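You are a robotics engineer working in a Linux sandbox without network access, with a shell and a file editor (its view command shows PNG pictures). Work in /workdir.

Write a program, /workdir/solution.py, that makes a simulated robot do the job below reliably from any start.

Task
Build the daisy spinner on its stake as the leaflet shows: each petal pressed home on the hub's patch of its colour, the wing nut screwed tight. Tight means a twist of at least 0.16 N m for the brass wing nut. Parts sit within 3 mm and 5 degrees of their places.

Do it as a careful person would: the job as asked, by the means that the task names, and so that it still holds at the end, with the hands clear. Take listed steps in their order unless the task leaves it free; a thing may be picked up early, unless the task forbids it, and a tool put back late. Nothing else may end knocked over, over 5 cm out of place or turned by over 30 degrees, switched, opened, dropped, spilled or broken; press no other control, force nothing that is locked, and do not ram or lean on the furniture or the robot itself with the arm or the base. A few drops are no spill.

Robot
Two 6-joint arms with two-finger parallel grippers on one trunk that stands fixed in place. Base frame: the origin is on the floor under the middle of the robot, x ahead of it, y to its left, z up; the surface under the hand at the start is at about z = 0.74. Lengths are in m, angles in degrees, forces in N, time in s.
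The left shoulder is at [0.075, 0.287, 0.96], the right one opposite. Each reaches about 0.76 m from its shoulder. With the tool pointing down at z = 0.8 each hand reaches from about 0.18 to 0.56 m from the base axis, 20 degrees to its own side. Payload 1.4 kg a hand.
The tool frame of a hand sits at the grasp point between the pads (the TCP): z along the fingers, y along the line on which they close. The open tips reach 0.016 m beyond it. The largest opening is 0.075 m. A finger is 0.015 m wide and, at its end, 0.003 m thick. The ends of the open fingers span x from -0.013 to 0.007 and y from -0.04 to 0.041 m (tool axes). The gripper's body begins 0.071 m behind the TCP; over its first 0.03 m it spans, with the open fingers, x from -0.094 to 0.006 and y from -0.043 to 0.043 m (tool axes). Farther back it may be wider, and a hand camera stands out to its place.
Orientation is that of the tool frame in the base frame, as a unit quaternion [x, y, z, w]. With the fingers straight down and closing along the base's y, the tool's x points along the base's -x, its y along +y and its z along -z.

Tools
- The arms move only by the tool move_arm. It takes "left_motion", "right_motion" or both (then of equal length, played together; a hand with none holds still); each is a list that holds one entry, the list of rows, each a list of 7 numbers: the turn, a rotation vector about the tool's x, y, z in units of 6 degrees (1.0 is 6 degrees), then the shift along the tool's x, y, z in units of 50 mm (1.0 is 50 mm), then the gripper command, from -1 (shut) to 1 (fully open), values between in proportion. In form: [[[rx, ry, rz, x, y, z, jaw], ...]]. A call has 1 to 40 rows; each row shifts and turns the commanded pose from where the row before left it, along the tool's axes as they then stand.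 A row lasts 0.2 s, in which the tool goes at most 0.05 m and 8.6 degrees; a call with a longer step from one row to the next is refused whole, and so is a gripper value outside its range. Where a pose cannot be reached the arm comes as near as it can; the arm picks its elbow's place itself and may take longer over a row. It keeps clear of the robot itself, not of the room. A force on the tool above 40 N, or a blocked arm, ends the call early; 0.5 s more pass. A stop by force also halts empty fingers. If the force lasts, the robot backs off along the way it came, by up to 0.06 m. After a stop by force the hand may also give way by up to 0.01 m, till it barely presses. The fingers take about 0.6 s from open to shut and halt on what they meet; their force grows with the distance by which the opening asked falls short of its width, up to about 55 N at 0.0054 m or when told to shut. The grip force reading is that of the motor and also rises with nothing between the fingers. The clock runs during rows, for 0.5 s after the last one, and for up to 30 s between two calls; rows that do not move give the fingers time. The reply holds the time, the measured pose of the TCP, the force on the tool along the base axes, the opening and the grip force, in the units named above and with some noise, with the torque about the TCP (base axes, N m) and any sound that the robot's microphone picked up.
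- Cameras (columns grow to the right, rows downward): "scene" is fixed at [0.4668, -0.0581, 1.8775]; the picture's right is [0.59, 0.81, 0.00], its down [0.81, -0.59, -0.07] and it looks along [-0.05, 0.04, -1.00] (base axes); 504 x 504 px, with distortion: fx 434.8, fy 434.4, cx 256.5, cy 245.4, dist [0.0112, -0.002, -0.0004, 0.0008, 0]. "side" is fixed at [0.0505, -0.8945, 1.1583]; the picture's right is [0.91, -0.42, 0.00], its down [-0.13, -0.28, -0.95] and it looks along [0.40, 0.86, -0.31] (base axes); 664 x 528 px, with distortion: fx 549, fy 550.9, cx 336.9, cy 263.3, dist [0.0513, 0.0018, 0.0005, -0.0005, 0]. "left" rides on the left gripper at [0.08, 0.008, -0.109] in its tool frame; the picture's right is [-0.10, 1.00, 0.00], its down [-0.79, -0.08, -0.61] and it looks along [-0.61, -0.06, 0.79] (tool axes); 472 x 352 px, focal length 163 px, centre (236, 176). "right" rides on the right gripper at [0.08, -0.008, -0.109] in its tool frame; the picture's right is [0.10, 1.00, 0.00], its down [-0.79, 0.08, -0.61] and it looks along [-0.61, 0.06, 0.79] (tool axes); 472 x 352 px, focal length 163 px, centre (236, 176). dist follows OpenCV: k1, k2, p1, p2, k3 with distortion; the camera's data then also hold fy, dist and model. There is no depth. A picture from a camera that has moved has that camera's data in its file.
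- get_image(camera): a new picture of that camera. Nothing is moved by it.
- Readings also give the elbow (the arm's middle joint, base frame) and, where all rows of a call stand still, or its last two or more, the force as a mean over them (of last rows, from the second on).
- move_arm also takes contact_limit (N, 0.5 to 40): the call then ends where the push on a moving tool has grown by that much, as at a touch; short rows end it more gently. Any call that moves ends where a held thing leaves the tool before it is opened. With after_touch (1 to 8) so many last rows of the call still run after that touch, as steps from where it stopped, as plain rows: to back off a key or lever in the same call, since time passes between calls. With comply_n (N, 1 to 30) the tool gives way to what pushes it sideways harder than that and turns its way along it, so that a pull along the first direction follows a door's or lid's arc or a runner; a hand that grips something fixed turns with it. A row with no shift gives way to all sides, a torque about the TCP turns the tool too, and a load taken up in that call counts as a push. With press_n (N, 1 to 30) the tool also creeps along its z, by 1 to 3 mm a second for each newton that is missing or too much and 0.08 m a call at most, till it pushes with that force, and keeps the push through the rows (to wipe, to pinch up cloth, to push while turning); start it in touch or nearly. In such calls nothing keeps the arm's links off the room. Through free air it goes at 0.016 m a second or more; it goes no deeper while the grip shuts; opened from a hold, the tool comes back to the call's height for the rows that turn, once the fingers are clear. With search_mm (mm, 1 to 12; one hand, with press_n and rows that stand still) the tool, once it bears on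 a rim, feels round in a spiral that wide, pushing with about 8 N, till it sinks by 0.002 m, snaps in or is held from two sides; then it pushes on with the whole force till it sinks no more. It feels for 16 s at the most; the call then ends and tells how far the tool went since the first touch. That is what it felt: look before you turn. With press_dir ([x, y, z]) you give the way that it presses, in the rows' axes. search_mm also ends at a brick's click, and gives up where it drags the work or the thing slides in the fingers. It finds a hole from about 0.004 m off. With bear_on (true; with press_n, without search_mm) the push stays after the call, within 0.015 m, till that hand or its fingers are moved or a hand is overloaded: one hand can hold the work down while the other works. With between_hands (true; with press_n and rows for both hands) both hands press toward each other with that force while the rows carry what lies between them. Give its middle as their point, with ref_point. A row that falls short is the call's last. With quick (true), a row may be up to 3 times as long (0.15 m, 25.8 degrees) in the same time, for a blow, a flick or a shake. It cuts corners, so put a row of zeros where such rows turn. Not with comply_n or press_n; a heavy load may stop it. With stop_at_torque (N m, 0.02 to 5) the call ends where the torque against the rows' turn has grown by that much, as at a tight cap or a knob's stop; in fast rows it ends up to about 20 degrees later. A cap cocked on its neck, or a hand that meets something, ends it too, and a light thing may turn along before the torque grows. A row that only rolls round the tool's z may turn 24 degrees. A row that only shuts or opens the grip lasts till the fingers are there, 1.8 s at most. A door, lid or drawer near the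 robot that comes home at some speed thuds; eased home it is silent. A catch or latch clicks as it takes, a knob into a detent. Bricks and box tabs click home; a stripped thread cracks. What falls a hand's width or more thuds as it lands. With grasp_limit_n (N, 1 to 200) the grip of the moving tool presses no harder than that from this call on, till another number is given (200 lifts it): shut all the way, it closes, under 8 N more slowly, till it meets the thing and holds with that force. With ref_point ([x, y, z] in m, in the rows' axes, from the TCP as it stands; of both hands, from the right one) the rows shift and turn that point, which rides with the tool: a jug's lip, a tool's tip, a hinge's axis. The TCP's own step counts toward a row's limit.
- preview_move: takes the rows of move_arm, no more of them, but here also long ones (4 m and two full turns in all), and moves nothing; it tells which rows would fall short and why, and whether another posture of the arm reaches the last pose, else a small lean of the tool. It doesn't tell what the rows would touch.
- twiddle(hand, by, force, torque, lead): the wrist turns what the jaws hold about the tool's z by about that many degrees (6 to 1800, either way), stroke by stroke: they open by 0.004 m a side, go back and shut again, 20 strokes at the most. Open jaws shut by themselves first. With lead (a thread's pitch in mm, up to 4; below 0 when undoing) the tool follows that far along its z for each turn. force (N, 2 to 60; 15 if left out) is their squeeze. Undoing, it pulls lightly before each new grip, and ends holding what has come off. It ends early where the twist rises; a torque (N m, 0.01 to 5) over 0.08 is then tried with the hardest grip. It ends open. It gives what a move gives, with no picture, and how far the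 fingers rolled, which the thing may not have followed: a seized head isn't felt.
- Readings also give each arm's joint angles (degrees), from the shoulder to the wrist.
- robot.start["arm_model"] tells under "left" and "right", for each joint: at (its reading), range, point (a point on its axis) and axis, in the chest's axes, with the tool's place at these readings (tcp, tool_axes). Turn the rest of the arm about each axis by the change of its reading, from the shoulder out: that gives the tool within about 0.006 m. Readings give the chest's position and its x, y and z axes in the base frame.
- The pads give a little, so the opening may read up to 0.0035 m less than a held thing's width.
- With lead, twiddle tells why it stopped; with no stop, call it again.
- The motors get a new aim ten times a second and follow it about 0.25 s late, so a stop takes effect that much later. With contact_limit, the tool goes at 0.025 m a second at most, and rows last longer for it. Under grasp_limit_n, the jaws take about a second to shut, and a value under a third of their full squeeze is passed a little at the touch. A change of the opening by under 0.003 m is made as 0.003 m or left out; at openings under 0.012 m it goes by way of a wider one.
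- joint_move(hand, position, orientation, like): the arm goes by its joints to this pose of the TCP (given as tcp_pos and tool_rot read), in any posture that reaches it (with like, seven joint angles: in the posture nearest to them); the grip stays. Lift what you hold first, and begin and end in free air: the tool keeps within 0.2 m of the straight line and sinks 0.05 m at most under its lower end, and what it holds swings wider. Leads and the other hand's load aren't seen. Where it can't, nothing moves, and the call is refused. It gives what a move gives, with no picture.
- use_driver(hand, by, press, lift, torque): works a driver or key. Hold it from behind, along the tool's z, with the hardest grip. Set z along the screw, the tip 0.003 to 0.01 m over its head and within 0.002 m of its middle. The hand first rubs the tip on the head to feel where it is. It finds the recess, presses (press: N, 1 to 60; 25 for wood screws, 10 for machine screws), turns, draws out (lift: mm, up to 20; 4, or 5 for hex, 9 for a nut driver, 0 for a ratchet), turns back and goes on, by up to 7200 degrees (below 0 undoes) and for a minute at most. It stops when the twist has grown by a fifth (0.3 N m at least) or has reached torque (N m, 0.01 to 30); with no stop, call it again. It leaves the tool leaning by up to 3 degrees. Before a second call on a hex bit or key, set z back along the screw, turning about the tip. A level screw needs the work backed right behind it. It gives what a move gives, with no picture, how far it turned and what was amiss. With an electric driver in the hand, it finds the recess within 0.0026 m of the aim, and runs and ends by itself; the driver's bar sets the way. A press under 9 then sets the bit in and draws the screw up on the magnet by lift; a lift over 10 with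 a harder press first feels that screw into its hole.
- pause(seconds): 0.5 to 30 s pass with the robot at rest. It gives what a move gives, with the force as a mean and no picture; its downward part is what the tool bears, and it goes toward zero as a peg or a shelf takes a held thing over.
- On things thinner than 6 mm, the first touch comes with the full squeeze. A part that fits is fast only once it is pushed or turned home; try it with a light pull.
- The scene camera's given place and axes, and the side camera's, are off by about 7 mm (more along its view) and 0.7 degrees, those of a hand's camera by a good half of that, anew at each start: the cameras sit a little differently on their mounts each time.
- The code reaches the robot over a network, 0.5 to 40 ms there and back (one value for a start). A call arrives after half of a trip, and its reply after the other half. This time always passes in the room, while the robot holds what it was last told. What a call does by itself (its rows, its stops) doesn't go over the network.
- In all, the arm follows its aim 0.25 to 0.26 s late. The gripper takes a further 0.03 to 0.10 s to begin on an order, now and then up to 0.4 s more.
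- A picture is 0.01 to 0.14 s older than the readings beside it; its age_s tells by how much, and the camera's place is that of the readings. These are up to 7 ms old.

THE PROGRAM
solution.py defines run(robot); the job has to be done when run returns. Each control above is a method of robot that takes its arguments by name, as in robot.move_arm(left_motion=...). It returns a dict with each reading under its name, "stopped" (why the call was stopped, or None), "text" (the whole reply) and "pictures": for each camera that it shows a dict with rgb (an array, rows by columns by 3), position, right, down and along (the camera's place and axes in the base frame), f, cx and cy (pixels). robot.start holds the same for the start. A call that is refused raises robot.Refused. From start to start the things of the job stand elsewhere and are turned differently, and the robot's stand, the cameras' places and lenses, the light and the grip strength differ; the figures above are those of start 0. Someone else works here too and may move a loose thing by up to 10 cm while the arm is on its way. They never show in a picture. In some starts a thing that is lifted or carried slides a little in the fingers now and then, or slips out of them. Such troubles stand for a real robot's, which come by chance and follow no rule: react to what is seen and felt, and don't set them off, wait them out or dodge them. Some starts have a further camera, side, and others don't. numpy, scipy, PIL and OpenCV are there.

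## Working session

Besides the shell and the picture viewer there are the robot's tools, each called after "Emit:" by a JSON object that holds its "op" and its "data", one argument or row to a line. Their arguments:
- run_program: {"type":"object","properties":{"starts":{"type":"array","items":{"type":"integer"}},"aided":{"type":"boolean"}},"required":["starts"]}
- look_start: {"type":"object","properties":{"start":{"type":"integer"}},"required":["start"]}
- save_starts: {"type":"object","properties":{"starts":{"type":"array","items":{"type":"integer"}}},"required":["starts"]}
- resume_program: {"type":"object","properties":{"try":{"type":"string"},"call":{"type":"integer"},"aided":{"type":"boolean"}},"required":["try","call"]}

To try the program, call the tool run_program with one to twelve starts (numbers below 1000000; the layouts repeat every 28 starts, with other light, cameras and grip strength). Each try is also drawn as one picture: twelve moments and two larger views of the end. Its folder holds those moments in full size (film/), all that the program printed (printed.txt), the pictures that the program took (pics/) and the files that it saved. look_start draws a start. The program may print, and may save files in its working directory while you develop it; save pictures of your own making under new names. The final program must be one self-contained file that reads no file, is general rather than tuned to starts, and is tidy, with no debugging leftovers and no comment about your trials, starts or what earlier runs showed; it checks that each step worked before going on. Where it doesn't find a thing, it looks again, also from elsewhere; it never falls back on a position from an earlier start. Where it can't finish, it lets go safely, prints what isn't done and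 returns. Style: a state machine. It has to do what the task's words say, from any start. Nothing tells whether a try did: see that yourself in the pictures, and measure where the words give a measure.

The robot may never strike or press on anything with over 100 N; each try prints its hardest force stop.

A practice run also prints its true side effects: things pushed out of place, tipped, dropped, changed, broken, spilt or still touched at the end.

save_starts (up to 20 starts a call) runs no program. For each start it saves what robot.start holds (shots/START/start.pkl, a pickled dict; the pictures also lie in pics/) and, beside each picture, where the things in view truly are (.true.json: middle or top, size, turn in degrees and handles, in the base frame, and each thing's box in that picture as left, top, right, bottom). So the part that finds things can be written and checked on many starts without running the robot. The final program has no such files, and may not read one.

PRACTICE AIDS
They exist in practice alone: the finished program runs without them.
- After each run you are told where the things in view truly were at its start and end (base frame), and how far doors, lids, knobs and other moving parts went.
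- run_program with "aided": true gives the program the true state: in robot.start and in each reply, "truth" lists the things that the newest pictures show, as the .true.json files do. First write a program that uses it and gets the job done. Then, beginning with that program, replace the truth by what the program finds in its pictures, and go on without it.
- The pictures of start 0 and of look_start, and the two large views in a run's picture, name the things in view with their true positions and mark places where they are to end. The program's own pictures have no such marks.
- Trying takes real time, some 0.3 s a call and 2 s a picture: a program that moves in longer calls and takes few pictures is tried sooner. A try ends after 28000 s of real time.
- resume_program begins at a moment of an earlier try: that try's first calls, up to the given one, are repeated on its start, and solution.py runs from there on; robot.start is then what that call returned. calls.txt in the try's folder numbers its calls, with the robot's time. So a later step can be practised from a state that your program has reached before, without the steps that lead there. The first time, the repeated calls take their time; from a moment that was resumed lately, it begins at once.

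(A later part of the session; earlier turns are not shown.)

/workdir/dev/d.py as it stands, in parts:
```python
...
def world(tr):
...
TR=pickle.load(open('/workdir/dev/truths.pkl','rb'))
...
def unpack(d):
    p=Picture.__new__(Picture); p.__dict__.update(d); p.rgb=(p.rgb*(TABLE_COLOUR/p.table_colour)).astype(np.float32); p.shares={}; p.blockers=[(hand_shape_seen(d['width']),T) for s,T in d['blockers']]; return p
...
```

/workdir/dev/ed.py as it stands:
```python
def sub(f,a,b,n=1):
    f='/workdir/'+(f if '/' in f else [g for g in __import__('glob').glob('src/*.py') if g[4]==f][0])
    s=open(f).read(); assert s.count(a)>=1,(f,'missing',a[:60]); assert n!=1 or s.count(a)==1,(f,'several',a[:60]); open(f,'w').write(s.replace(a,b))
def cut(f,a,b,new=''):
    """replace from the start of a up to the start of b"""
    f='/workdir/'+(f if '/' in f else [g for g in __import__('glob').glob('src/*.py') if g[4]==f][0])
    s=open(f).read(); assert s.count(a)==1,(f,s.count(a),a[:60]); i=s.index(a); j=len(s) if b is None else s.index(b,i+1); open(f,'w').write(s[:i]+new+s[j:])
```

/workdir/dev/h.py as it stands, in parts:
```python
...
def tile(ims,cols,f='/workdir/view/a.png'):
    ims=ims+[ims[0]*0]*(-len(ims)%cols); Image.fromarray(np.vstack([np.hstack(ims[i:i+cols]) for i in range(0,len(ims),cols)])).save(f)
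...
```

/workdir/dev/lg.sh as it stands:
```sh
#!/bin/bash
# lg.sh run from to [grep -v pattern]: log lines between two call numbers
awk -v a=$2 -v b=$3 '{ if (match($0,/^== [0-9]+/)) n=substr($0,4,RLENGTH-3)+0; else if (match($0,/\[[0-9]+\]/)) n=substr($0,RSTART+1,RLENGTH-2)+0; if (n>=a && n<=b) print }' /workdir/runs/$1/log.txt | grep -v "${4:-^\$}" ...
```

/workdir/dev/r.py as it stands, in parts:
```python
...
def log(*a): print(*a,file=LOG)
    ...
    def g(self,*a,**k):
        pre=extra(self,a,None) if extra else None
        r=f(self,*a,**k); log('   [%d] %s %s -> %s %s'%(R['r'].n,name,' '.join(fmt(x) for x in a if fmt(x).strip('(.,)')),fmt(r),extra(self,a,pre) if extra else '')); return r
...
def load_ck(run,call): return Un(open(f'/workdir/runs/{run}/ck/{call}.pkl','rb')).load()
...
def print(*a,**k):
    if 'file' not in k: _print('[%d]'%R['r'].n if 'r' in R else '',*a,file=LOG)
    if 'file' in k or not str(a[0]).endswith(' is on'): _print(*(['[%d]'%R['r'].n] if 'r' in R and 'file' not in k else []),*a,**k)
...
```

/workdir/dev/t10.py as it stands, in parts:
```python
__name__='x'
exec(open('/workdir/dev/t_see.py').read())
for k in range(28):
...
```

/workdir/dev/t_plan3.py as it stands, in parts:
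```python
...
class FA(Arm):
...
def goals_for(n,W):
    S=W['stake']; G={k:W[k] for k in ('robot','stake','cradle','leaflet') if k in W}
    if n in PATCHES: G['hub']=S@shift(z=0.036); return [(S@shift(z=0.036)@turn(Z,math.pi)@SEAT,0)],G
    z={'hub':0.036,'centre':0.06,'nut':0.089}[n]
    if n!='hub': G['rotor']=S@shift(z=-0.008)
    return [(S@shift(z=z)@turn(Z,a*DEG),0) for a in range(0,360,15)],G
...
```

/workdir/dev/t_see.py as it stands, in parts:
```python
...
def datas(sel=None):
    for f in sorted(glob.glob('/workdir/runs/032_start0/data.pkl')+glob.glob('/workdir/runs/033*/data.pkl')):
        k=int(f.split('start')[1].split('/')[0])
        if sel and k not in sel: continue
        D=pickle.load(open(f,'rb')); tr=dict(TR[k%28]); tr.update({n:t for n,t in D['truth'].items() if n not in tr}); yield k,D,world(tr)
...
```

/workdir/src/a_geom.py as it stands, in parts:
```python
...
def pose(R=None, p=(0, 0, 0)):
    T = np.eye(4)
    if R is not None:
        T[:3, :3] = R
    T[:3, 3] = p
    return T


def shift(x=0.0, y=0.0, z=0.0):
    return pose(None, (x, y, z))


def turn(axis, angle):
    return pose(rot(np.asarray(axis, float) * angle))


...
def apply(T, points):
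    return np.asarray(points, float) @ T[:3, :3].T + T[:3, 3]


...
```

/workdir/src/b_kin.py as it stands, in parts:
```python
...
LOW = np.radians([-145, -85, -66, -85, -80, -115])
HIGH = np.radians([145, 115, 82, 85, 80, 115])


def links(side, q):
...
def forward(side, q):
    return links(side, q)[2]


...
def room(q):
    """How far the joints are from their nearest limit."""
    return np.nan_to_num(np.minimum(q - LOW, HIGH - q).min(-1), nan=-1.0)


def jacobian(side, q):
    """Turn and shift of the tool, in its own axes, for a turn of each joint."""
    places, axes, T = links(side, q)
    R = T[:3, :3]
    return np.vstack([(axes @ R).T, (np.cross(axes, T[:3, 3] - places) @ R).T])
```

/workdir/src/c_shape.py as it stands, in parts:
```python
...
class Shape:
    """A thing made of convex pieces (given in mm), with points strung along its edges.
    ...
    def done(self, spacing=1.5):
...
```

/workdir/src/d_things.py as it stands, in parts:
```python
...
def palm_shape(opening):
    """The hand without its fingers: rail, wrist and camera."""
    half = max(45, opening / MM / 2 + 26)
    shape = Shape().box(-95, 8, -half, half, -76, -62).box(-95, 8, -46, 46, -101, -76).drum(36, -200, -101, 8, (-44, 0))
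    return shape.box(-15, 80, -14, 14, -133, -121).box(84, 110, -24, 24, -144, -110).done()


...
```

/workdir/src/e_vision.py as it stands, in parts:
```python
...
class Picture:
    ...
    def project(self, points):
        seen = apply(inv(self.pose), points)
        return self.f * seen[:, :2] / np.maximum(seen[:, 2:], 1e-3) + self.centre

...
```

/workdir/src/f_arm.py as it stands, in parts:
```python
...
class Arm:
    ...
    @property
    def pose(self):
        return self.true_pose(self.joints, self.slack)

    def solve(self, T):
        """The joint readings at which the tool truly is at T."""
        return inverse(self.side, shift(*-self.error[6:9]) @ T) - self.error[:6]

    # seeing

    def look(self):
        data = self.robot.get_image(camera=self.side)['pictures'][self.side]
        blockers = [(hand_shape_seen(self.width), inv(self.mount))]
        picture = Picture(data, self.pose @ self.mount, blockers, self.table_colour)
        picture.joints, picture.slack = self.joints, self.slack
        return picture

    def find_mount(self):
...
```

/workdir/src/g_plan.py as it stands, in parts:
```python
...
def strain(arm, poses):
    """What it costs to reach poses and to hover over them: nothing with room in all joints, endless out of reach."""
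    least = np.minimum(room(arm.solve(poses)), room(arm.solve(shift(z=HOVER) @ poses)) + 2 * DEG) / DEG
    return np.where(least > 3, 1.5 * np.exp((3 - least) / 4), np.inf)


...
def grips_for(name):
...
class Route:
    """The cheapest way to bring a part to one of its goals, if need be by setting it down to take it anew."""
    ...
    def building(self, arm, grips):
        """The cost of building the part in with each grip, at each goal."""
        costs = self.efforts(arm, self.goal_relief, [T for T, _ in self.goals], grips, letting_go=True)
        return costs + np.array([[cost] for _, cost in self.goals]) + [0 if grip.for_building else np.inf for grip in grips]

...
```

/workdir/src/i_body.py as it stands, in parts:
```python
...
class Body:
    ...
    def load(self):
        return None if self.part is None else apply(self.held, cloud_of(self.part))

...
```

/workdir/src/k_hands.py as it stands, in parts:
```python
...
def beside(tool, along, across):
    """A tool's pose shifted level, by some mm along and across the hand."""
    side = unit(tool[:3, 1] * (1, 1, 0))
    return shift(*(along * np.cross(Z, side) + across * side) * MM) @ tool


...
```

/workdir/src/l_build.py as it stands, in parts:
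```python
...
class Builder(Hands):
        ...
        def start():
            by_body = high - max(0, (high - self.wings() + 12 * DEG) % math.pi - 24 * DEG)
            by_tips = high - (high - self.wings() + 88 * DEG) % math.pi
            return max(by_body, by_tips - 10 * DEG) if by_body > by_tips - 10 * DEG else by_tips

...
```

```bash
cd /workdir && sed -n 1,40p dev/t_see.py; python3 - <<'P'
exec(open('/workdir/dev/d.py').read())
d=pickle.load(open('runs/033_start39/data.pkl','rb')); print(type(d), d.keys() if isinstance(d,dict) else len(d))
for k in range(28):
    print(k,[(n.split()[0],t['tilt'],round(t['centre'][2]*1000-740)) for n,t in TR[k].items() if (n.endswith('petal') and (t['tilt'],round(t['centre'][2]*1000-740)) not in ((13,8),(0,31))) or ('nut' in n and t['tilt']!=90) or (n in('spinner hub','daisy centre') and t['tilt'])])
P
```

```text
exec(open('/workdir/dev/d.py').read())
def datas(sel=None):
    for f in sorted(glob.glob('/workdir/runs/032_start0/data.pkl')+glob.glob('/workdir/runs/033*/data.pkl')):
        k=int(f.split('start')[1].split('/')[0])
        if sel and k not in sel: continue
        D=pickle.load(open(f,'rb')); tr=dict(TR[k%28]); tr.update({n:t for n,t in D['truth'].items() if n not in tr}); yield k,D,world(tr)
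def err(n,T,P):
    d=apply(T,SHAPES[n].middle)-apply(P,SHAPES[n].middle); ax=2 if n=='nut' else 0
    y=0 if n=='centre' else wrap(heading(T[:3,ax])-heading(P[:3,ax]))/DEG
    return d*1000,y
if __name__=='__main__':
  for k,D,W in datas():
    p=Picture(D['scene'],camera_pose(D['scene'])); sc=Scene(); out=[]; t0=time.time(); W[STAND]=W['stake']
    for n in [STAND,'leaflet',*RACKS,'hub',*PATCHES,'centre','nut']:
        if n=='leaflet':
            T=sc.places['stake']@shift(0.17)
            for r in (0.2,0.05): s,T=search(SHAPES[n],[T@turn(Z,y*DEG) for y in range(-9,10,3)],p,r,sc.masks(n))[0]
            T=fit(SHAPES[n],T,[p],leeway(0.05,5,30,0.2),COARSE)[0]; s2=0
        else:
            spots=colour_spots(n,p,sc.masks(n),4)
            if n in RACKS: spots=[s for s in spots if (apply(inv(sc.places['stake']),s)[1]>0)==(n=='left rack')]
            g=sc.guesses(n,p,spots,0.05 if n==STAND else 0.025)
            if not g: out.append(n+' NONE'); continue
            s,T=g[0]; s2=max([a for a,U in g if np.linalg.norm(spot_of(n,U)-spot_of(n,T))>0.04],default=-1)
        if n==STAND:
            T=fit(SHAPES[n],T,[p],ON_TABLE,(5,3)+FINE)[0]; sc.places['stake']=sc.places['cradle']=T; off=W['stake']@inv(T)
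        else: sc.places[n]=T
        if n in W: d,y=err(n,T if n==STAND else off@T,W[n]); y=wrap(2*y*DEG)/2/DEG if n in RACKS else y; out.append('%s %.2f/%.2f %.0f,%.0f'%(n[:3],s,s2,np.hypot(*d[:2]),y))
        else: out.append('%s %.2f'%(n[:3],s))
    print(k,'%.1fs'%(time.time()-t0),' | '.join(out))
<class 'dict'> dict_keys(['cal', 'views', 'scene', 'truth'])
0 []
1 [('red', 7, 9), ('purple', 22, 8)]
2 [('blue', 19, 9), ('purple', 17, 20)]
3 [('red', 23, 28)]
4 [('red', 53, 18)]
5 [('red', 5, 10), ('yellow', 47, 9)]
6 [('red', 25, 12), ('blue', 2, 23), ('purple', 11, 16)]
7 [('red', 17, 9)]
8 [('yellow', 16, 14), ('green', 23, 11), ('blue', 38, 10)]
9 [('red', 22, 8)]
10 [('green', 6, 10), ('blue', 50, 23)]
11 [('yellow', 50, 9), ('blue', 23, 9), ('purple', 17, 9)]
12 [('yellow', 16, 14), ('blue', 32, 9), ('purple', 18, 9)]
13 [('red', 50, 10), ('yellow', 9, 21)]
14 [('yellow', 4, 20), ('green', 28, 10), ('blue', 18, 10)]
15 [('green', 39, 9)]
16 [('blue', 25, 13)]
17 [('blue', 9, 17), ('purple', 17, 15)]
18 [('orange', 69, 16), ('purple', 18, 9)]
19 [('yellow', 30, 18)]
20 []
21 [('red', 9, 9), ('green', 32, 12), ('purple', 29, 9)]
22 [('blue', 37, 10)]
23 [('red', 51, 16)]
24 [('purple', 25, 11)]
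25 [('yellow', 7, 9), ('blue', 25, 12)]
26 [('red', 24, 11), ('green', 9, 16), ('blue', 25, 12)]
27 [('red', 9, 16), ('green', 25, 11)]
```

```bash
cd /workdir && cat > dev/t15.py <<'P'
exec(open('/workdir/dev/t_see.py').read().split("if __name__")[0])
C={32:'red',33:'yellow',36:'blue',38:'blue',39:'yellow',46:'orange',47:'centre',51:'red'}
ims=[]
for k,D,W in datas(C):
    n=C[k]; V=D['views']; 
    v=V[n] if isinstance(V,dict) else None
    if k==32: print(type(V),type(v),[type(x) for x in v])
    ps=[unpack(x) for x in (v if isinstance(v[0],dict) else v[-1])]
    for p in ps[:2]:
        c=p.project(apply(W[n],SHAPES[n].middle)[None])[0]; h=75; sc=300/2/h
        A=np.array([[sc,0,-(c[0]-h)*sc],[0,sc,-(c[1]-h)*sc]]); im=cv2.warpAffine(np.clip(p.rgb,0,255).astype(np.uint8),A,(300,300),flags=cv2.INTER_CUBIC); cv2.putText(im,'%d %s'%(k%28,n),(4,16),0,0.55,(255,255,0),1); ims.append(im)
tile(ims,4)
P
python3 dev/t15.py
```

```text
<class 'dict'> <class 'list'> [<class 'dict'>, <class 'dict'>]
```

View /workdir/view/a.png

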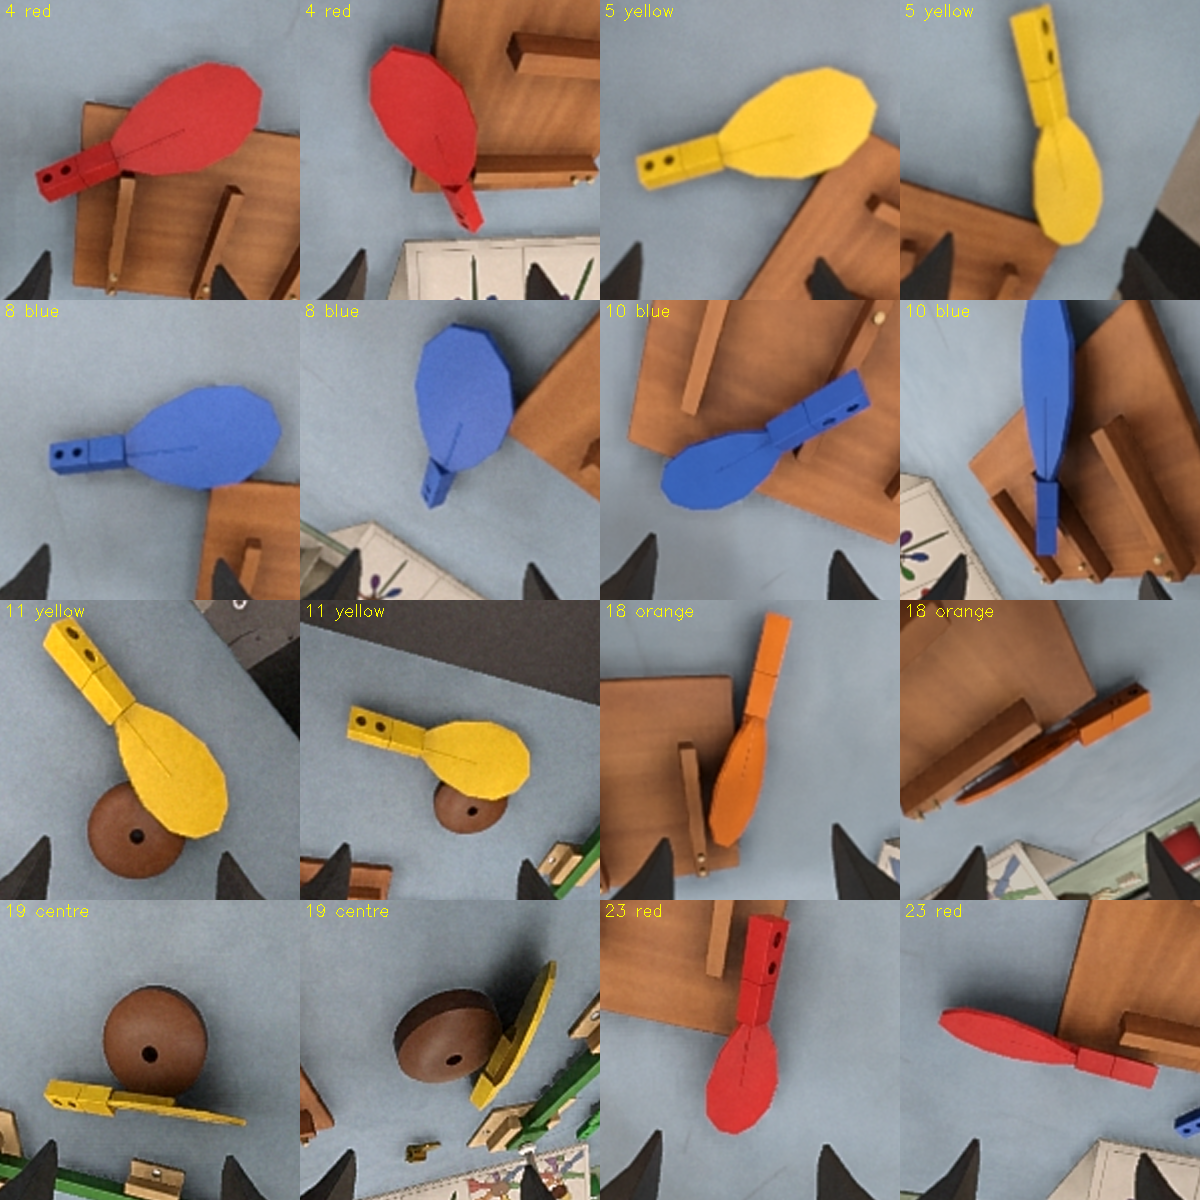

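```bash
cd /workdir && cat > dev/t16.py <<'P'
exec(open('/workdir/dev/r.py').read())
import re
for run in sys.argv[1:]:
    L=open(f'/workdir/runs/{run}/log.txt').read()
    for m in re.finditer(r'== (\d+) t\d+ cpu\d+ take (\w+)(.*)\n((?:[^=].*\n)*)',L):
        n=m.group(2)
        if n not in PATCHES: continue
        try: job,st=load_ck(run,int(m.group(1)))
        except Exception as e: continue
        T=job.scene.places[n]; body=m.group(4)
        bt=re.findall(r'best_take .*-> \(([^,]+),(\w+),(\d+),(\[.*\])\)',L[:m.start()])[-1]; g=grips_for(n)[int(bt[2])]; S=np.array(bt[3].strip('[]').split(),float)
        print(run[-7:],m.group(1),n,'roll %.0f pitch %.0f z%.0f'%(math.atan2(T[2,1],T[2,2])/DEG,math.asin(T[2,0])/DEG,T[2,3]*1000-740),'stance %.0f'%S[2],'gp %.0f x%.0f o%.0f'%(math.asin(g.pose[0,2])/DEG,apply(g.pose,TIP*Z)[0]*1000,g.opening*1000),re.findall(r'grip 0 .*(w[\d.]+)',body),re.findall(r'check_hold +-> ([\d.]+)',body),re.findall(r'take: (.{25})',body))
P
python3 dev/t16.py 038_start{2,4,5,6,9,10} | cut -c1-150
```

```text
_start2 58 orange roll -13 pitch 0 z2 stance 11 gp -24 x0 o28 ['w13.6'] ['0.8259'] []
_start2 81 red roll -13 pitch 0 z2 stance -13 gp -24 x0 o28 ['w13.2'] ['0.9015'] []
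_start2 108 blue roll -13 pitch 0 z2 stance -13 gp 0 x0 o28 ['w13.6'] ['0.9009'] []
_start2 219 yellow roll -13 pitch 0 z2 stance -13 gp -24 x0 o28 ['w13.2'] ['0.8637'] []
_start2 267 orange roll -13 pitch 0 z2 stance -13 gp -24 x0 o28 ['w13.2'] ['0.7549'] []
_start2 331 red roll -13 pitch 0 z2 stance -13 gp -12 x0 o28 ['w13.6'] ['0.8976'] []
_start2 378 purple roll -12 pitch -11 z24 stance -12 gp -24 x0 o28 ['w13.6'] ['0.8604'] []
_start2 422 blue roll -13 pitch 0 z2 stance -13 gp -12 x0 o28 ['w13.6'] ['0.8984'] []
_start2 474 green roll -13 pitch 0 z2 stance -13 gp -12 x0 o28 ['w13.6'] ['0.8748'] []
_start5 55 blue roll -13 pitch 0 z2 stance -7 gp 24 x2 o28 ['w13.2'] ['0.8437'] []
_start5 107 orange roll -1 pitch 1 z24 stance -1 gp 12 x25 o28 ['w13.5'] ['0.8104'] []
_start6 56 orange roll -13 pitch 0 z2 stance -7 gp -36 x23 o28 ['w13.0'] ['0.7879'] []
_start6 79 blue roll -1 pitch -1 z18 stance -1 gp 12 x2 o28 ['w13.5'] ['0.8339'] []
_start6 162 yellow roll -13 pitch 0 z2 stance -13 gp -12 x0 o28 ['w13.3'] ['0.8517'] []
_start6 208 orange roll -13 pitch 0 z2 stance -13 gp -12 x0 o28 ['w13.3'] ['0.8921'] []
_start6 252 red roll -24 pitch -10 z13 stance -7 gp 0 x14 o28 ['w13.3'] ['0.822'] []
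_start6 275 red roll -13 pitch 0 z2 stance -13 gp -12 x0 o28 ['w13.3'] ['0.8901'] []
_start6 322 purple roll -9 pitch -2 z15 stance 21 gp -24 x0 o28 [] [] ['the fingers did not get d']
_start6 335 purple roll -11 pitch -2 z12 stance 0 gp -24 x23 o22 ['w13.0'] ['0.8913'] []
_start6 358 purple roll -13 pitch 0 z2 stance -13 gp -24 x0 o28 ['w13.3'] ['0.9001'] []
_start6 427 blue roll -13 pitch 0 z2 stance -13 gp -12 x0 o28 ['w13.5'] ['0.8956'] []
_start6 471 green roll -13 pitch 0 z2 stance -13 gp -24 x0 o28 [] [] ['the left arm was stopped:']
_start6 488 green roll -13 pitch 0 z2 stance -7 gp -36 x0 o28 ['w13.3'] ['0.8858'] []
_start9 86 red roll -13 pitch 0 z2 stance 30 gp 0 x2 o28 ['w0.0'] [] ['the fingers missed the re']
_start9 102 red roll -13 pitch 0 z2 stance 30 gp 0 x25 o28 ['w0.0'] [] ['the fingers missed the re']
_start9 118 red roll -13 pitch 0 z2 stance 30 gp -36 x23 o22 ['w10.6'] [] ['the red was not seen in t']
start10 56 red roll -13 pitch 0 z2 stance 11 gp 12 x0 o28 ['w13.6'] ['0.899'] []
start10 81 purple roll -13 pitch 0 z2 stance -13 gp 12 x2 o28 ['w13.6'] ['0.8152'] []
start10 187 yellow roll -13 pitch 0 z2 stance -7 gp 0 x0 o28 ['w13.3'] ['0.9002'] []
start10 233 orange roll -13 pitch 0 z2 stance -13 gp -12 x0 o28 ['w13.3'] ['0.8592'] []
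start10 286 red roll -13 pitch 0 z2 stance -13 gp -12 x0 o28 ['w13.6'] ['0.9127'] []
start10 332 purple roll -13 pitch 0 z2 stance -13 gp -24 x0 o28 ['w13.3'] ['0.8734'] []
start10 383 blue roll -48 pitch -16 z31 stance -21 gp -12 x0 o28 ['w17.1'] ['0.3551'] []
start10 406 blue roll -13 pitch 0 z2 stance -13 gp -12 x0 o28 ['w13.3'] ['0.892'] []
start10 462 green roll -13 pitch 0 z2 stance -13 gp -12 x0 o28 ['w13.3'] ['0.9031'] []
start10 483 green roll -31 pitch -17 z28 stance 0 gp -12 x0 o28 ['w16.8'] ['0.5373'] []
start10 506 green roll -13 pitch 0 z2 stance -13 gp -12 x0 o28 ['w13.3'] ['0.8945'] []
```

```bash
cd /workdir && cp -r src /workdir/dev/src_v1
grep -n "room(" src/*.py | cut -c1-150; dev/lg.sh 038_start4 40 140 "grip\|settle" | head -60
```

```text
src/b_kin.py:55:def room(q):
src/f_arm.py:153:        if min(room(q) for q in way) < -2 * DEG:
src/g_plan.py:104:    least = np.minimum(room(arm.solve(poses)), room(arm.solve(shift(z=HOVER) @ poses)) + 2 * DEG) / DEG
src/i_body.py:36:        if room(goal) < -1 * DEG:
src/i_body.py:70:        free = (room(arm.solve(poses)) > 2 * DEG) & (self.relief().lack(poses, (arm.width, arm.opening), (PASSING,))[:, 0] < 0)
src/k_hands.py:57:            if room(self.arm.solve(goal)) > -1 * DEG:
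src/l_build.py:29:                if room(self.arm.solve(beside(over, 0, side * across))) > 0:
src/l_build.py:100:            if room(self.arm.solve(T)) > 1 * DEG:
src/l_build.py:169:            runs = ndimage.label((room(arm.solve(poses)) > 2.5 * DEG) & (relief.lack(poses, (0.06,), (FAIR,))[:, 0] < 0))[0]
== 49 t76 cpu10 choose None right
== 49 t76 cpu10 study orange aside right
 [55] update orange -> 0.7482 [-164.6 0. -13. 785.2 -5.1 741.6]
 [55] update purple -> 0.7468 [-52.3 1.8 -10.4 644.8 169.5 743.4]
 [55] update centre -> 0.8085 [-4.1 0. 0. 628.4 112.2 740. ]
== 55 t87 cpu11 decide orange aside right
 [55] best_take [-164.6 0. -13. 785.2 -5.1 741.6] True -> (inf,left,0,[-164.6 0. -13. 785.2 -5.1 741.6]) 
 [55] best_slide [-164.6 0. -13. 785.2 -5.1 741.6] True -> (31.44,right,[112.8 0. 134. 693.4 -34.5 764.8],[0. 0. 0. -76.6 -64.3 0. ]) 
== 55 t87 cpu12 drag orange aside right
 [58] sight orange [-164.6 0. -13. 785.2 -5.1 741.6] -> [-164.8 -1.4 -13.8 775.9 -7.1 730. ] 
 [60] sight orange [-164.8 -1.4 -13.8 775.9 -7.1 730. ] -> [-164.8 -1.3 -13.6 776. -7.2 730. ] 
 [61] down miss [3.1 1.2 7. ] F[-2. -1. 2.]
== 64 t104 cpu12 study orange aside right
 [70] update orange -> 0.7301 [-164.2 0. -13. 780.6 -5.9 741.6]
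== 70 t110 cpu14 choose orange aside right
== 70 t110 cpu14 study orange aside right
 [76] update orange -> 0.4197 [-158.4 -8.8 -0.5 758.2 -15.6 740.9]
== 76 t119 cpu15 decide orange aside right
 [76] best_take [-158.4 -8.8 -0.5 758.2 -15.6 740.9] True -> (inf,left,0,[-158.4 -8.8 -1. 758.1 -15.5 740.9]) 
 [76] best_slide [-158.4 -8.8 -0.5 758.2 -15.6 740.9] True -> (30.67,right,[-102.6 30.6 -143.8 670.7 -49.9 779.7],[0. 0. 0. -80. -138.6 0. ]) 
== 76 t119 cpu16 drag orange aside right
[79] drag: the orange is not where it was
== 79 t123 cpu16 recover orange aside right
== 79 t123 cpu16 calibrate orange aside right
== 79 t123 cpu16 choose orange aside right
== 79 t123 cpu16 study orange aside right
 [85] update orange -> 0.7748 [-164.1 0. -13. 778.6 -5.2 741.6]
 [85] update purple -> 0.8384 [-56. 0. -13. 639.2 165.3 741.6]
 [85] update centre -> 0.9026 [-6.1 0. 0. 625.1 114. 740. ]
== 85 t134 cpu17 decide orange aside right
 [85] best_take [-164.1 0. -13. 778.6 -5.2 741.6] True -> (inf,left,0,[-164.1 0. -13. 778.6 -5.2 741.6]) 
 [85] best_slide [-164.1 0. -13. 778.6 -5.2 741.6] True -> (30.77,right,[112.9 0. 134. 687.1 -35.4 764.5],[0. 0. 0. -76.6 -64.3 0. ]) 
== 85 t134 cpu18 drag orange aside right
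 [88] sight orange [-164.1 0. -13. 778.6 -5.2 741.6] -> [-163.9 1.2 -13.5 786.2 -3.9 745.2] 
 [90] sight orange [-163.9 1.2 -13.5 786.2 -3.9 745.2] -> [-164.2 0.8 -13.4 787.8 -4. 744.3] 
 [91] down miss [2.5 0.5 6.1] F[0. 0. 0.]
== 94 t151 cpu18 study orange aside right
 [100] update orange -> 0.7222 [-160.4 0. -13. 778.1 -0.3 741.6]
== 100 t156 cpu20 choose orange aside right
== 100 t156 cpu20 study orange aside right
 [106] update orange -> 0.3553 None
== 106 t166 cpu21 search orange aside right
 [109] update hub -> 0.6914 [98.9 0. 0. 520.7 207.8 740. ]
 [109] update red -> 0.8321 [168.8 1.7 -54.6 464.4 -346.1 738.5]
 [109] update orange -> 0.8791 [-160.7 0. -13. 773.9 0.8 741.6]
 [109] update yellow -> 0.8281 [-118.2 7.9 -8.8 311.6 -144. 758.5]
 [109] update green -> 0.8631 [95.4 0. -13. 374.1 -44.3 741.6]
 [109] update blue -> 0.8488 [-129.1 0. -13. 579.7 -147.4 741.6]
 [109] update purple -> 0.8473 [-57.1 0. -13. 634.2 162.1 741.6]
 [109] update first rack -> 0.8674 [34.3 0. 0. 739.8 146.2 740. ]
 [109] update second rack -> 0.7572 [-129.4 0. 0. 401.7 -261.9 740. ]
 [109] update centre -> 0.9327 [-8.1 0. 0. 619.8 109. 740. ]
 [109] update nut -> 0.8832 [-13.6 1.9 90. 416.7 183.3 748.4]
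== 109 t175 cpu22 choose orange aside None
== 109 t175 cpu22 study orange aside None
 [115] update orange -> 0.5996 [-159.9 0. -13. 782. 3.4 741.6]
== 115 t190 cpu24 decide orange aside right
 [115] best_take [-159.9 0. -13. 782. 3.4 741.6] True -> (inf,left,0,[-159.9 0. -13. 782. 3.4 741.6]) 
 [115] best_slide [-159.9 0. -13. 782. 3.4 741.6] True -> (31.55,right,[113. 0. 134. 692.5 -32.6 764.7],[0. 0. 0. -76.6 -64.3 0. ]) 
== 115 t190 cpu25 drag orange aside right
```

```bash
cd /workdir && python3 - <<'P'
exec(open('dev/ed.py').read())
import re
# ---- reach
cut('b','def room(q):','def jacobian','''def span_of(q):
    """The distance from the shoulder to the wrist."""
    fore = math.hypot(*FOREARM)
    return np.sqrt(UPPER_ARM ** 2 + fore ** 2 + 2 * UPPER_ARM * fore * np.cos(q[..., 2] + math.atan2(*FOREARM)))


''')
sub('b',"HIGH = np.radians([145, 115, 82, 85, 80, 115])\n","HIGH = np.radians([145, 115, 82, 85, 80, 115])\nHOME, LONGEST_SPAN = np.radians([0, 10, 0, 80, 0, 0]), 0.512\n")
sub('f',"    # seeing\n",'''    def room(self, q):
        """How far the joints are from their nearest limit. The elbow must stay bent, as it reads and as it truly is."""
        stretch = max(0.0, (forward(self.side, HOME) - forward(self.side, HOME + self.error[:6]))[0, 3])
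        spare = (LONGEST_SPAN - span_of(q) - stretch * np.cos(q[..., 0])) * DEG / (1.5 * MM)
        return np.nan_to_num(np.minimum(np.minimum(q - LOW, HIGH - q).min(-1), spare), nan=-1.0)

    def reaches(self, T, spare=0.0):
        return self.room(self.solve(T)) > spare * DEG

    # seeing
''')
sub('f',"if min(room(q) for q in way) < -2 * DEG:","if self.room(np.array(way)).min() < min(-1.5 * DEG, self.room(self.joints) - 0.5 * DEG):")
sub('g',"np.minimum(room(arm.solve(poses)), room(arm.solve(shift(z=HOVER) @ poses)) + 2 * DEG) / DEG","np.minimum(arm.room(arm.solve(poses)), arm.room(arm.solve(shift(z=HOVER) @ poses)) + 2 * DEG) / DEG")
sub('g',"1.5 * np.exp((3 - least) / 4)","4 * np.exp((3 - least) / 3.5)")
sub('i',"if room(goal) < -1 * DEG:","if self.arm.room(goal) < -1 * DEG:")
sub('i',"(room(arm.solve(poses)) > 2 * DEG) &","arm.reaches(poses, 6) &")
sub('k',"if room(self.arm.solve(goal)) > -1 * DEG:","if self.arm.reaches(goal, -1):")
sub('l',"if room(self.arm.solve(beside(over, 0, side * across))) > 0:","if self.arm.reaches(beside(over, 0, side * across), 3):")
sub('l',"if room(self.arm.solve(T)) > 1 * DEG:","if self.arm.reaches(T, 4):")
sub('l',"(room(arm.solve(poses)) > 2.5 * DEG) &","arm.reaches(poses, 2.5) &")
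# ---- camera body
sub('d',"    return shape.box(-15, 80, -14, 14, -133, -121).box(84, 110, -24, 24, -144, -110).done()",
"    camera = Shape().box(-12.5, 12.5, -22, 22, -12.5, 12.5)\n    return shape.box(-15, 80, -14, 14, -133, -121).add(camera, shift(0.093, 0, -0.127) @ turn(Y, -38 * DEG)).done()")
P
cat > dev/t_reach.py <<'P'
exec(open('/workdir/dev/t_plan3.py').read().split("CASES=")[0])
def arms(w):
    A=[FA(h) for h in SIDES]
    for a in A: a.error[3]=w*DEG; a.error[6:9]=(forward(a.side,HOME)-forward(a.side,HOME+a.error[:6]))[:3,3]
    return A
if __name__=='__main__':
  for k in range(28):
    W=world(TR[k]); out=[]
    for w in (-4,0,5):
        A=arms(w); o=[]
        for n in ('hub','red','centre','nut'):
            g,G=goals_for(n,W); r=Route(n,A,{m:T for m,T in W.items() if m!=n},g,G); o.append('%.1f'%min((r.building(a,r.grips).min(0)+[x.cost for x in r.grips]).min() for a in A))
        out.append(' '.join(o))
    print(k,(W['stake'][:2,3]*1000).round(),' | '.join(out))
P
python3 dev/t_reach.py
```

```text
0 [526.   0.] 0.9 1.5 0.7 2.1 | 0.9 1.5 0.6 1.8 | 0.9 1.5 0.6 2.1
1 [476.  50.] 0.2 1.1 0.2 0.9 | 0.2 1.1 0.1 0.3 | 0.2 1.1 0.1 0.1
2 [476.   0.] 0.9 1.3 0.6 0.9 | 0.4 1.1 0.4 0.6 | 0.5 1.1 0.4 0.6
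3 [474. 100.] 0.2 1.1 0.2 0.3 | 0.2 1.1 0.0 0.2 | 0.2 1.0 0.0 0.0
4 [548. -53.] 0.9 2.1 0.7 2.1 | 0.9 2.1 0.6 1.2 | 0.9 2.1 0.6 1.4
5 [574. 100.] 0.9 1.5 0.7 2.1 | 0.9 1.5 0.6 1.6 | 0.9 1.5 0.6 2.1
6 [476. -50.] 0.2 1.1 0.2 0.9 | 0.2 1.1 0.1 0.3 | 0.2 1.1 0.1 0.1
7 [477. 124.] 0.2 1.1 0.2 0.3 | 0.2 1.0 0.0 0.1 | 0.2 1.0 0.0 0.0
8 [576. 100.] 0.9 1.5 0.7 2.1 | 0.9 1.5 0.6 1.7 | 0.9 1.5 0.6 2.1
9 [574. 150.] 0.9 1.5 0.6 1.5 | 0.9 1.5 0.6 1.0 | 0.9 1.5 0.6 1.0
10 [474.  50.] 0.2 1.1 0.2 0.9 | 0.2 1.1 0.1 0.3 | 0.2 1.1 0.1 0.1
11 [476.   0.] 0.9 1.3 0.6 0.9 | 0.4 1.1 0.4 0.6 | 0.5 1.1 0.4 0.6
12 [526.   0.] 0.9 1.5 0.7 2.1 | 0.9 1.5 0.6 1.8 | 0.9 1.5 0.6 2.1
13 [476.  50.] 0.2 1.1 0.2 0.9 | 0.2 1.1 0.1 0.3 | 0.2 1.1 0.1 0.1
14 [576.  50.] 2.0 2.1 1.3 2.1 | 0.9 1.5 0.8 2.1 | 1.0 1.6 0.9 2.1
15 [576.   0.] 2.3 2.1 1.3 2.8 | 2.3 2.1 1.3 2.1 | 2.3 2.1 1.3 2.2
16 [476. -50.] 0.2 1.1 0.2 0.9 | 0.2 1.1 0.1 0.3 | 0.2 1.1 0.1 0.1
17 [574. 100.] 0.9 1.5 0.7 2.1 | 0.9 1.5 0.6 1.6 | 0.9 1.5 0.6 2.1
18 [476.  50.] 0.2 1.1 0.2 0.9 | 0.2 1.1 0.1 0.3 | 0.2 1.1 0.1 0.1
19 [576.  50.] 2.0 2.1 1.3 2.1 | 0.9 1.5 0.8 2.1 | 1.0 1.6 0.9 2.1
20 [477. 124.] 0.2 1.1 0.2 0.3 | 0.2 1.0 0.0 0.1 | 0.2 1.0 0.0 0.0
21 [524. 100.] 0.9 1.2 0.5 0.9 | 0.3 1.1 0.3 0.6 | 0.3 1.1 0.3 0.5
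22 [524. 100.] 0.9 1.2 0.5 0.9 | 0.3 1.1 0.3 0.6 | 0.3 1.1 0.3 0.5
23 [474. 100.] 0.2 1.1 0.2 0.3 | 0.2 1.1 0.0 0.2 | 0.2 1.0 0.0 0.0
24 [424. 100.] 0.2 1.0 0.0 0.1 | 0.2 1.0 0.0 0.0 | 0.2 1.0 0.0 0.0
25 [474. 100.] 0.2 1.1 0.2 0.3 | 0.2 1.1 0.0 0.2 | 0.2 1.0 0.0 0.0
26 [526.  50.] 0.9 1.5 0.6 1.0 | 0.9 1.3 0.6 0.9 | 0.9 1.4 0.6 0.9
27 [526.  50.] 0.9 1.5 0.6 1.0 | 0.9 1.3 0.6 0.9 | 0.9 1.4 0.6 0.9
```

```bash
cd /workdir && for s in 0 3 5 7 8 9; do echo "-- $s"; grep -h "^\[" runs/038_start$s/log.txt | cut -c1-110 | sed 's/^\[[0-9]*\] //' | uniq -c | head -8; done; grep -h "update green" runs/038_start{0,3,5,8,9}/log.txt | awk '$5<0.7' | cut -c1-120 | head
```

```text
-- 0
      3 decide: there is no way to get hold of the green
      1 take: the green is not where it was
      6 decide: there is no way to get hold of the green
      1 take: the green is not where it was
      1 decide: there is no way to get hold of the green
      1 drag: the green is not where it was
      1 not done: not built in are hub, yellow, orange, red, purple, blue, green, centre, nut
-- 3
     13 drag: there is no free way for the left arm
      1 not done: not built in are hub, yellow, orange, red, purple, blue, green, centre, nut
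-- 5
     13 decide: there is no way to get hold of the nut
      1 not done: not built in are hub, yellow, orange, red, purple, blue, green, centre, nut
-- 7
      1 take: the red is not where it was
      1 carry: the left arm was stopped: out of reach
      1 build_on_axle: the hub did not go down the axle
     10 carry: there is no free way for the left arm
      1 withdraw: there is no free way for the left arm
      1 not done: not built in are hub, yellow, orange, red, purple, blue, green, centre, nut
-- 8
      1 drag: the left arm was stopped: stopped in row 3 (left hand): the force on the tool passed its limit at 4
     12 decide: there is no way to get hold of the nut
      1 not done: not built in are hub, yellow, orange, red, purple, blue, green, centre, nut
-- 9
      2 take: the fingers missed the red
      1 take: the red was not seen in the fingers
      2 carry: the red was not seen in the fingers
      8 carry: the right arm cannot take that posture
      1 withdraw: the right arm cannot take that posture
      1 not done: not built in are hub, yellow, orange, red, purple, blue, green, centre, nut
   [154] update green -> 0.1357 None
   [160] update green -> 0.6318 [175.1  -7.7 -90.  389.6  18.4 754.6]
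   [166] update green -> 0.4487 [-178.6    0.6  -88.4  391.1   16.3  753.6]
   [172] update green -> 0.5082 [178.9  -7.2  47.  390.2   4.3 745.9]
   [178] update green -> 0.3693 None
   [181] update green -> 0 None
   [187] update green -> 0.4581 [-172.9   13.9  -64.8  387.    22.   758.8]
   [193] update green -> 0.3492 None
   [196] update green -> 0 None
   [202] update green -> 0.4626 [179.1  -8.4  57.7 386.5  11.8 756.4]
```

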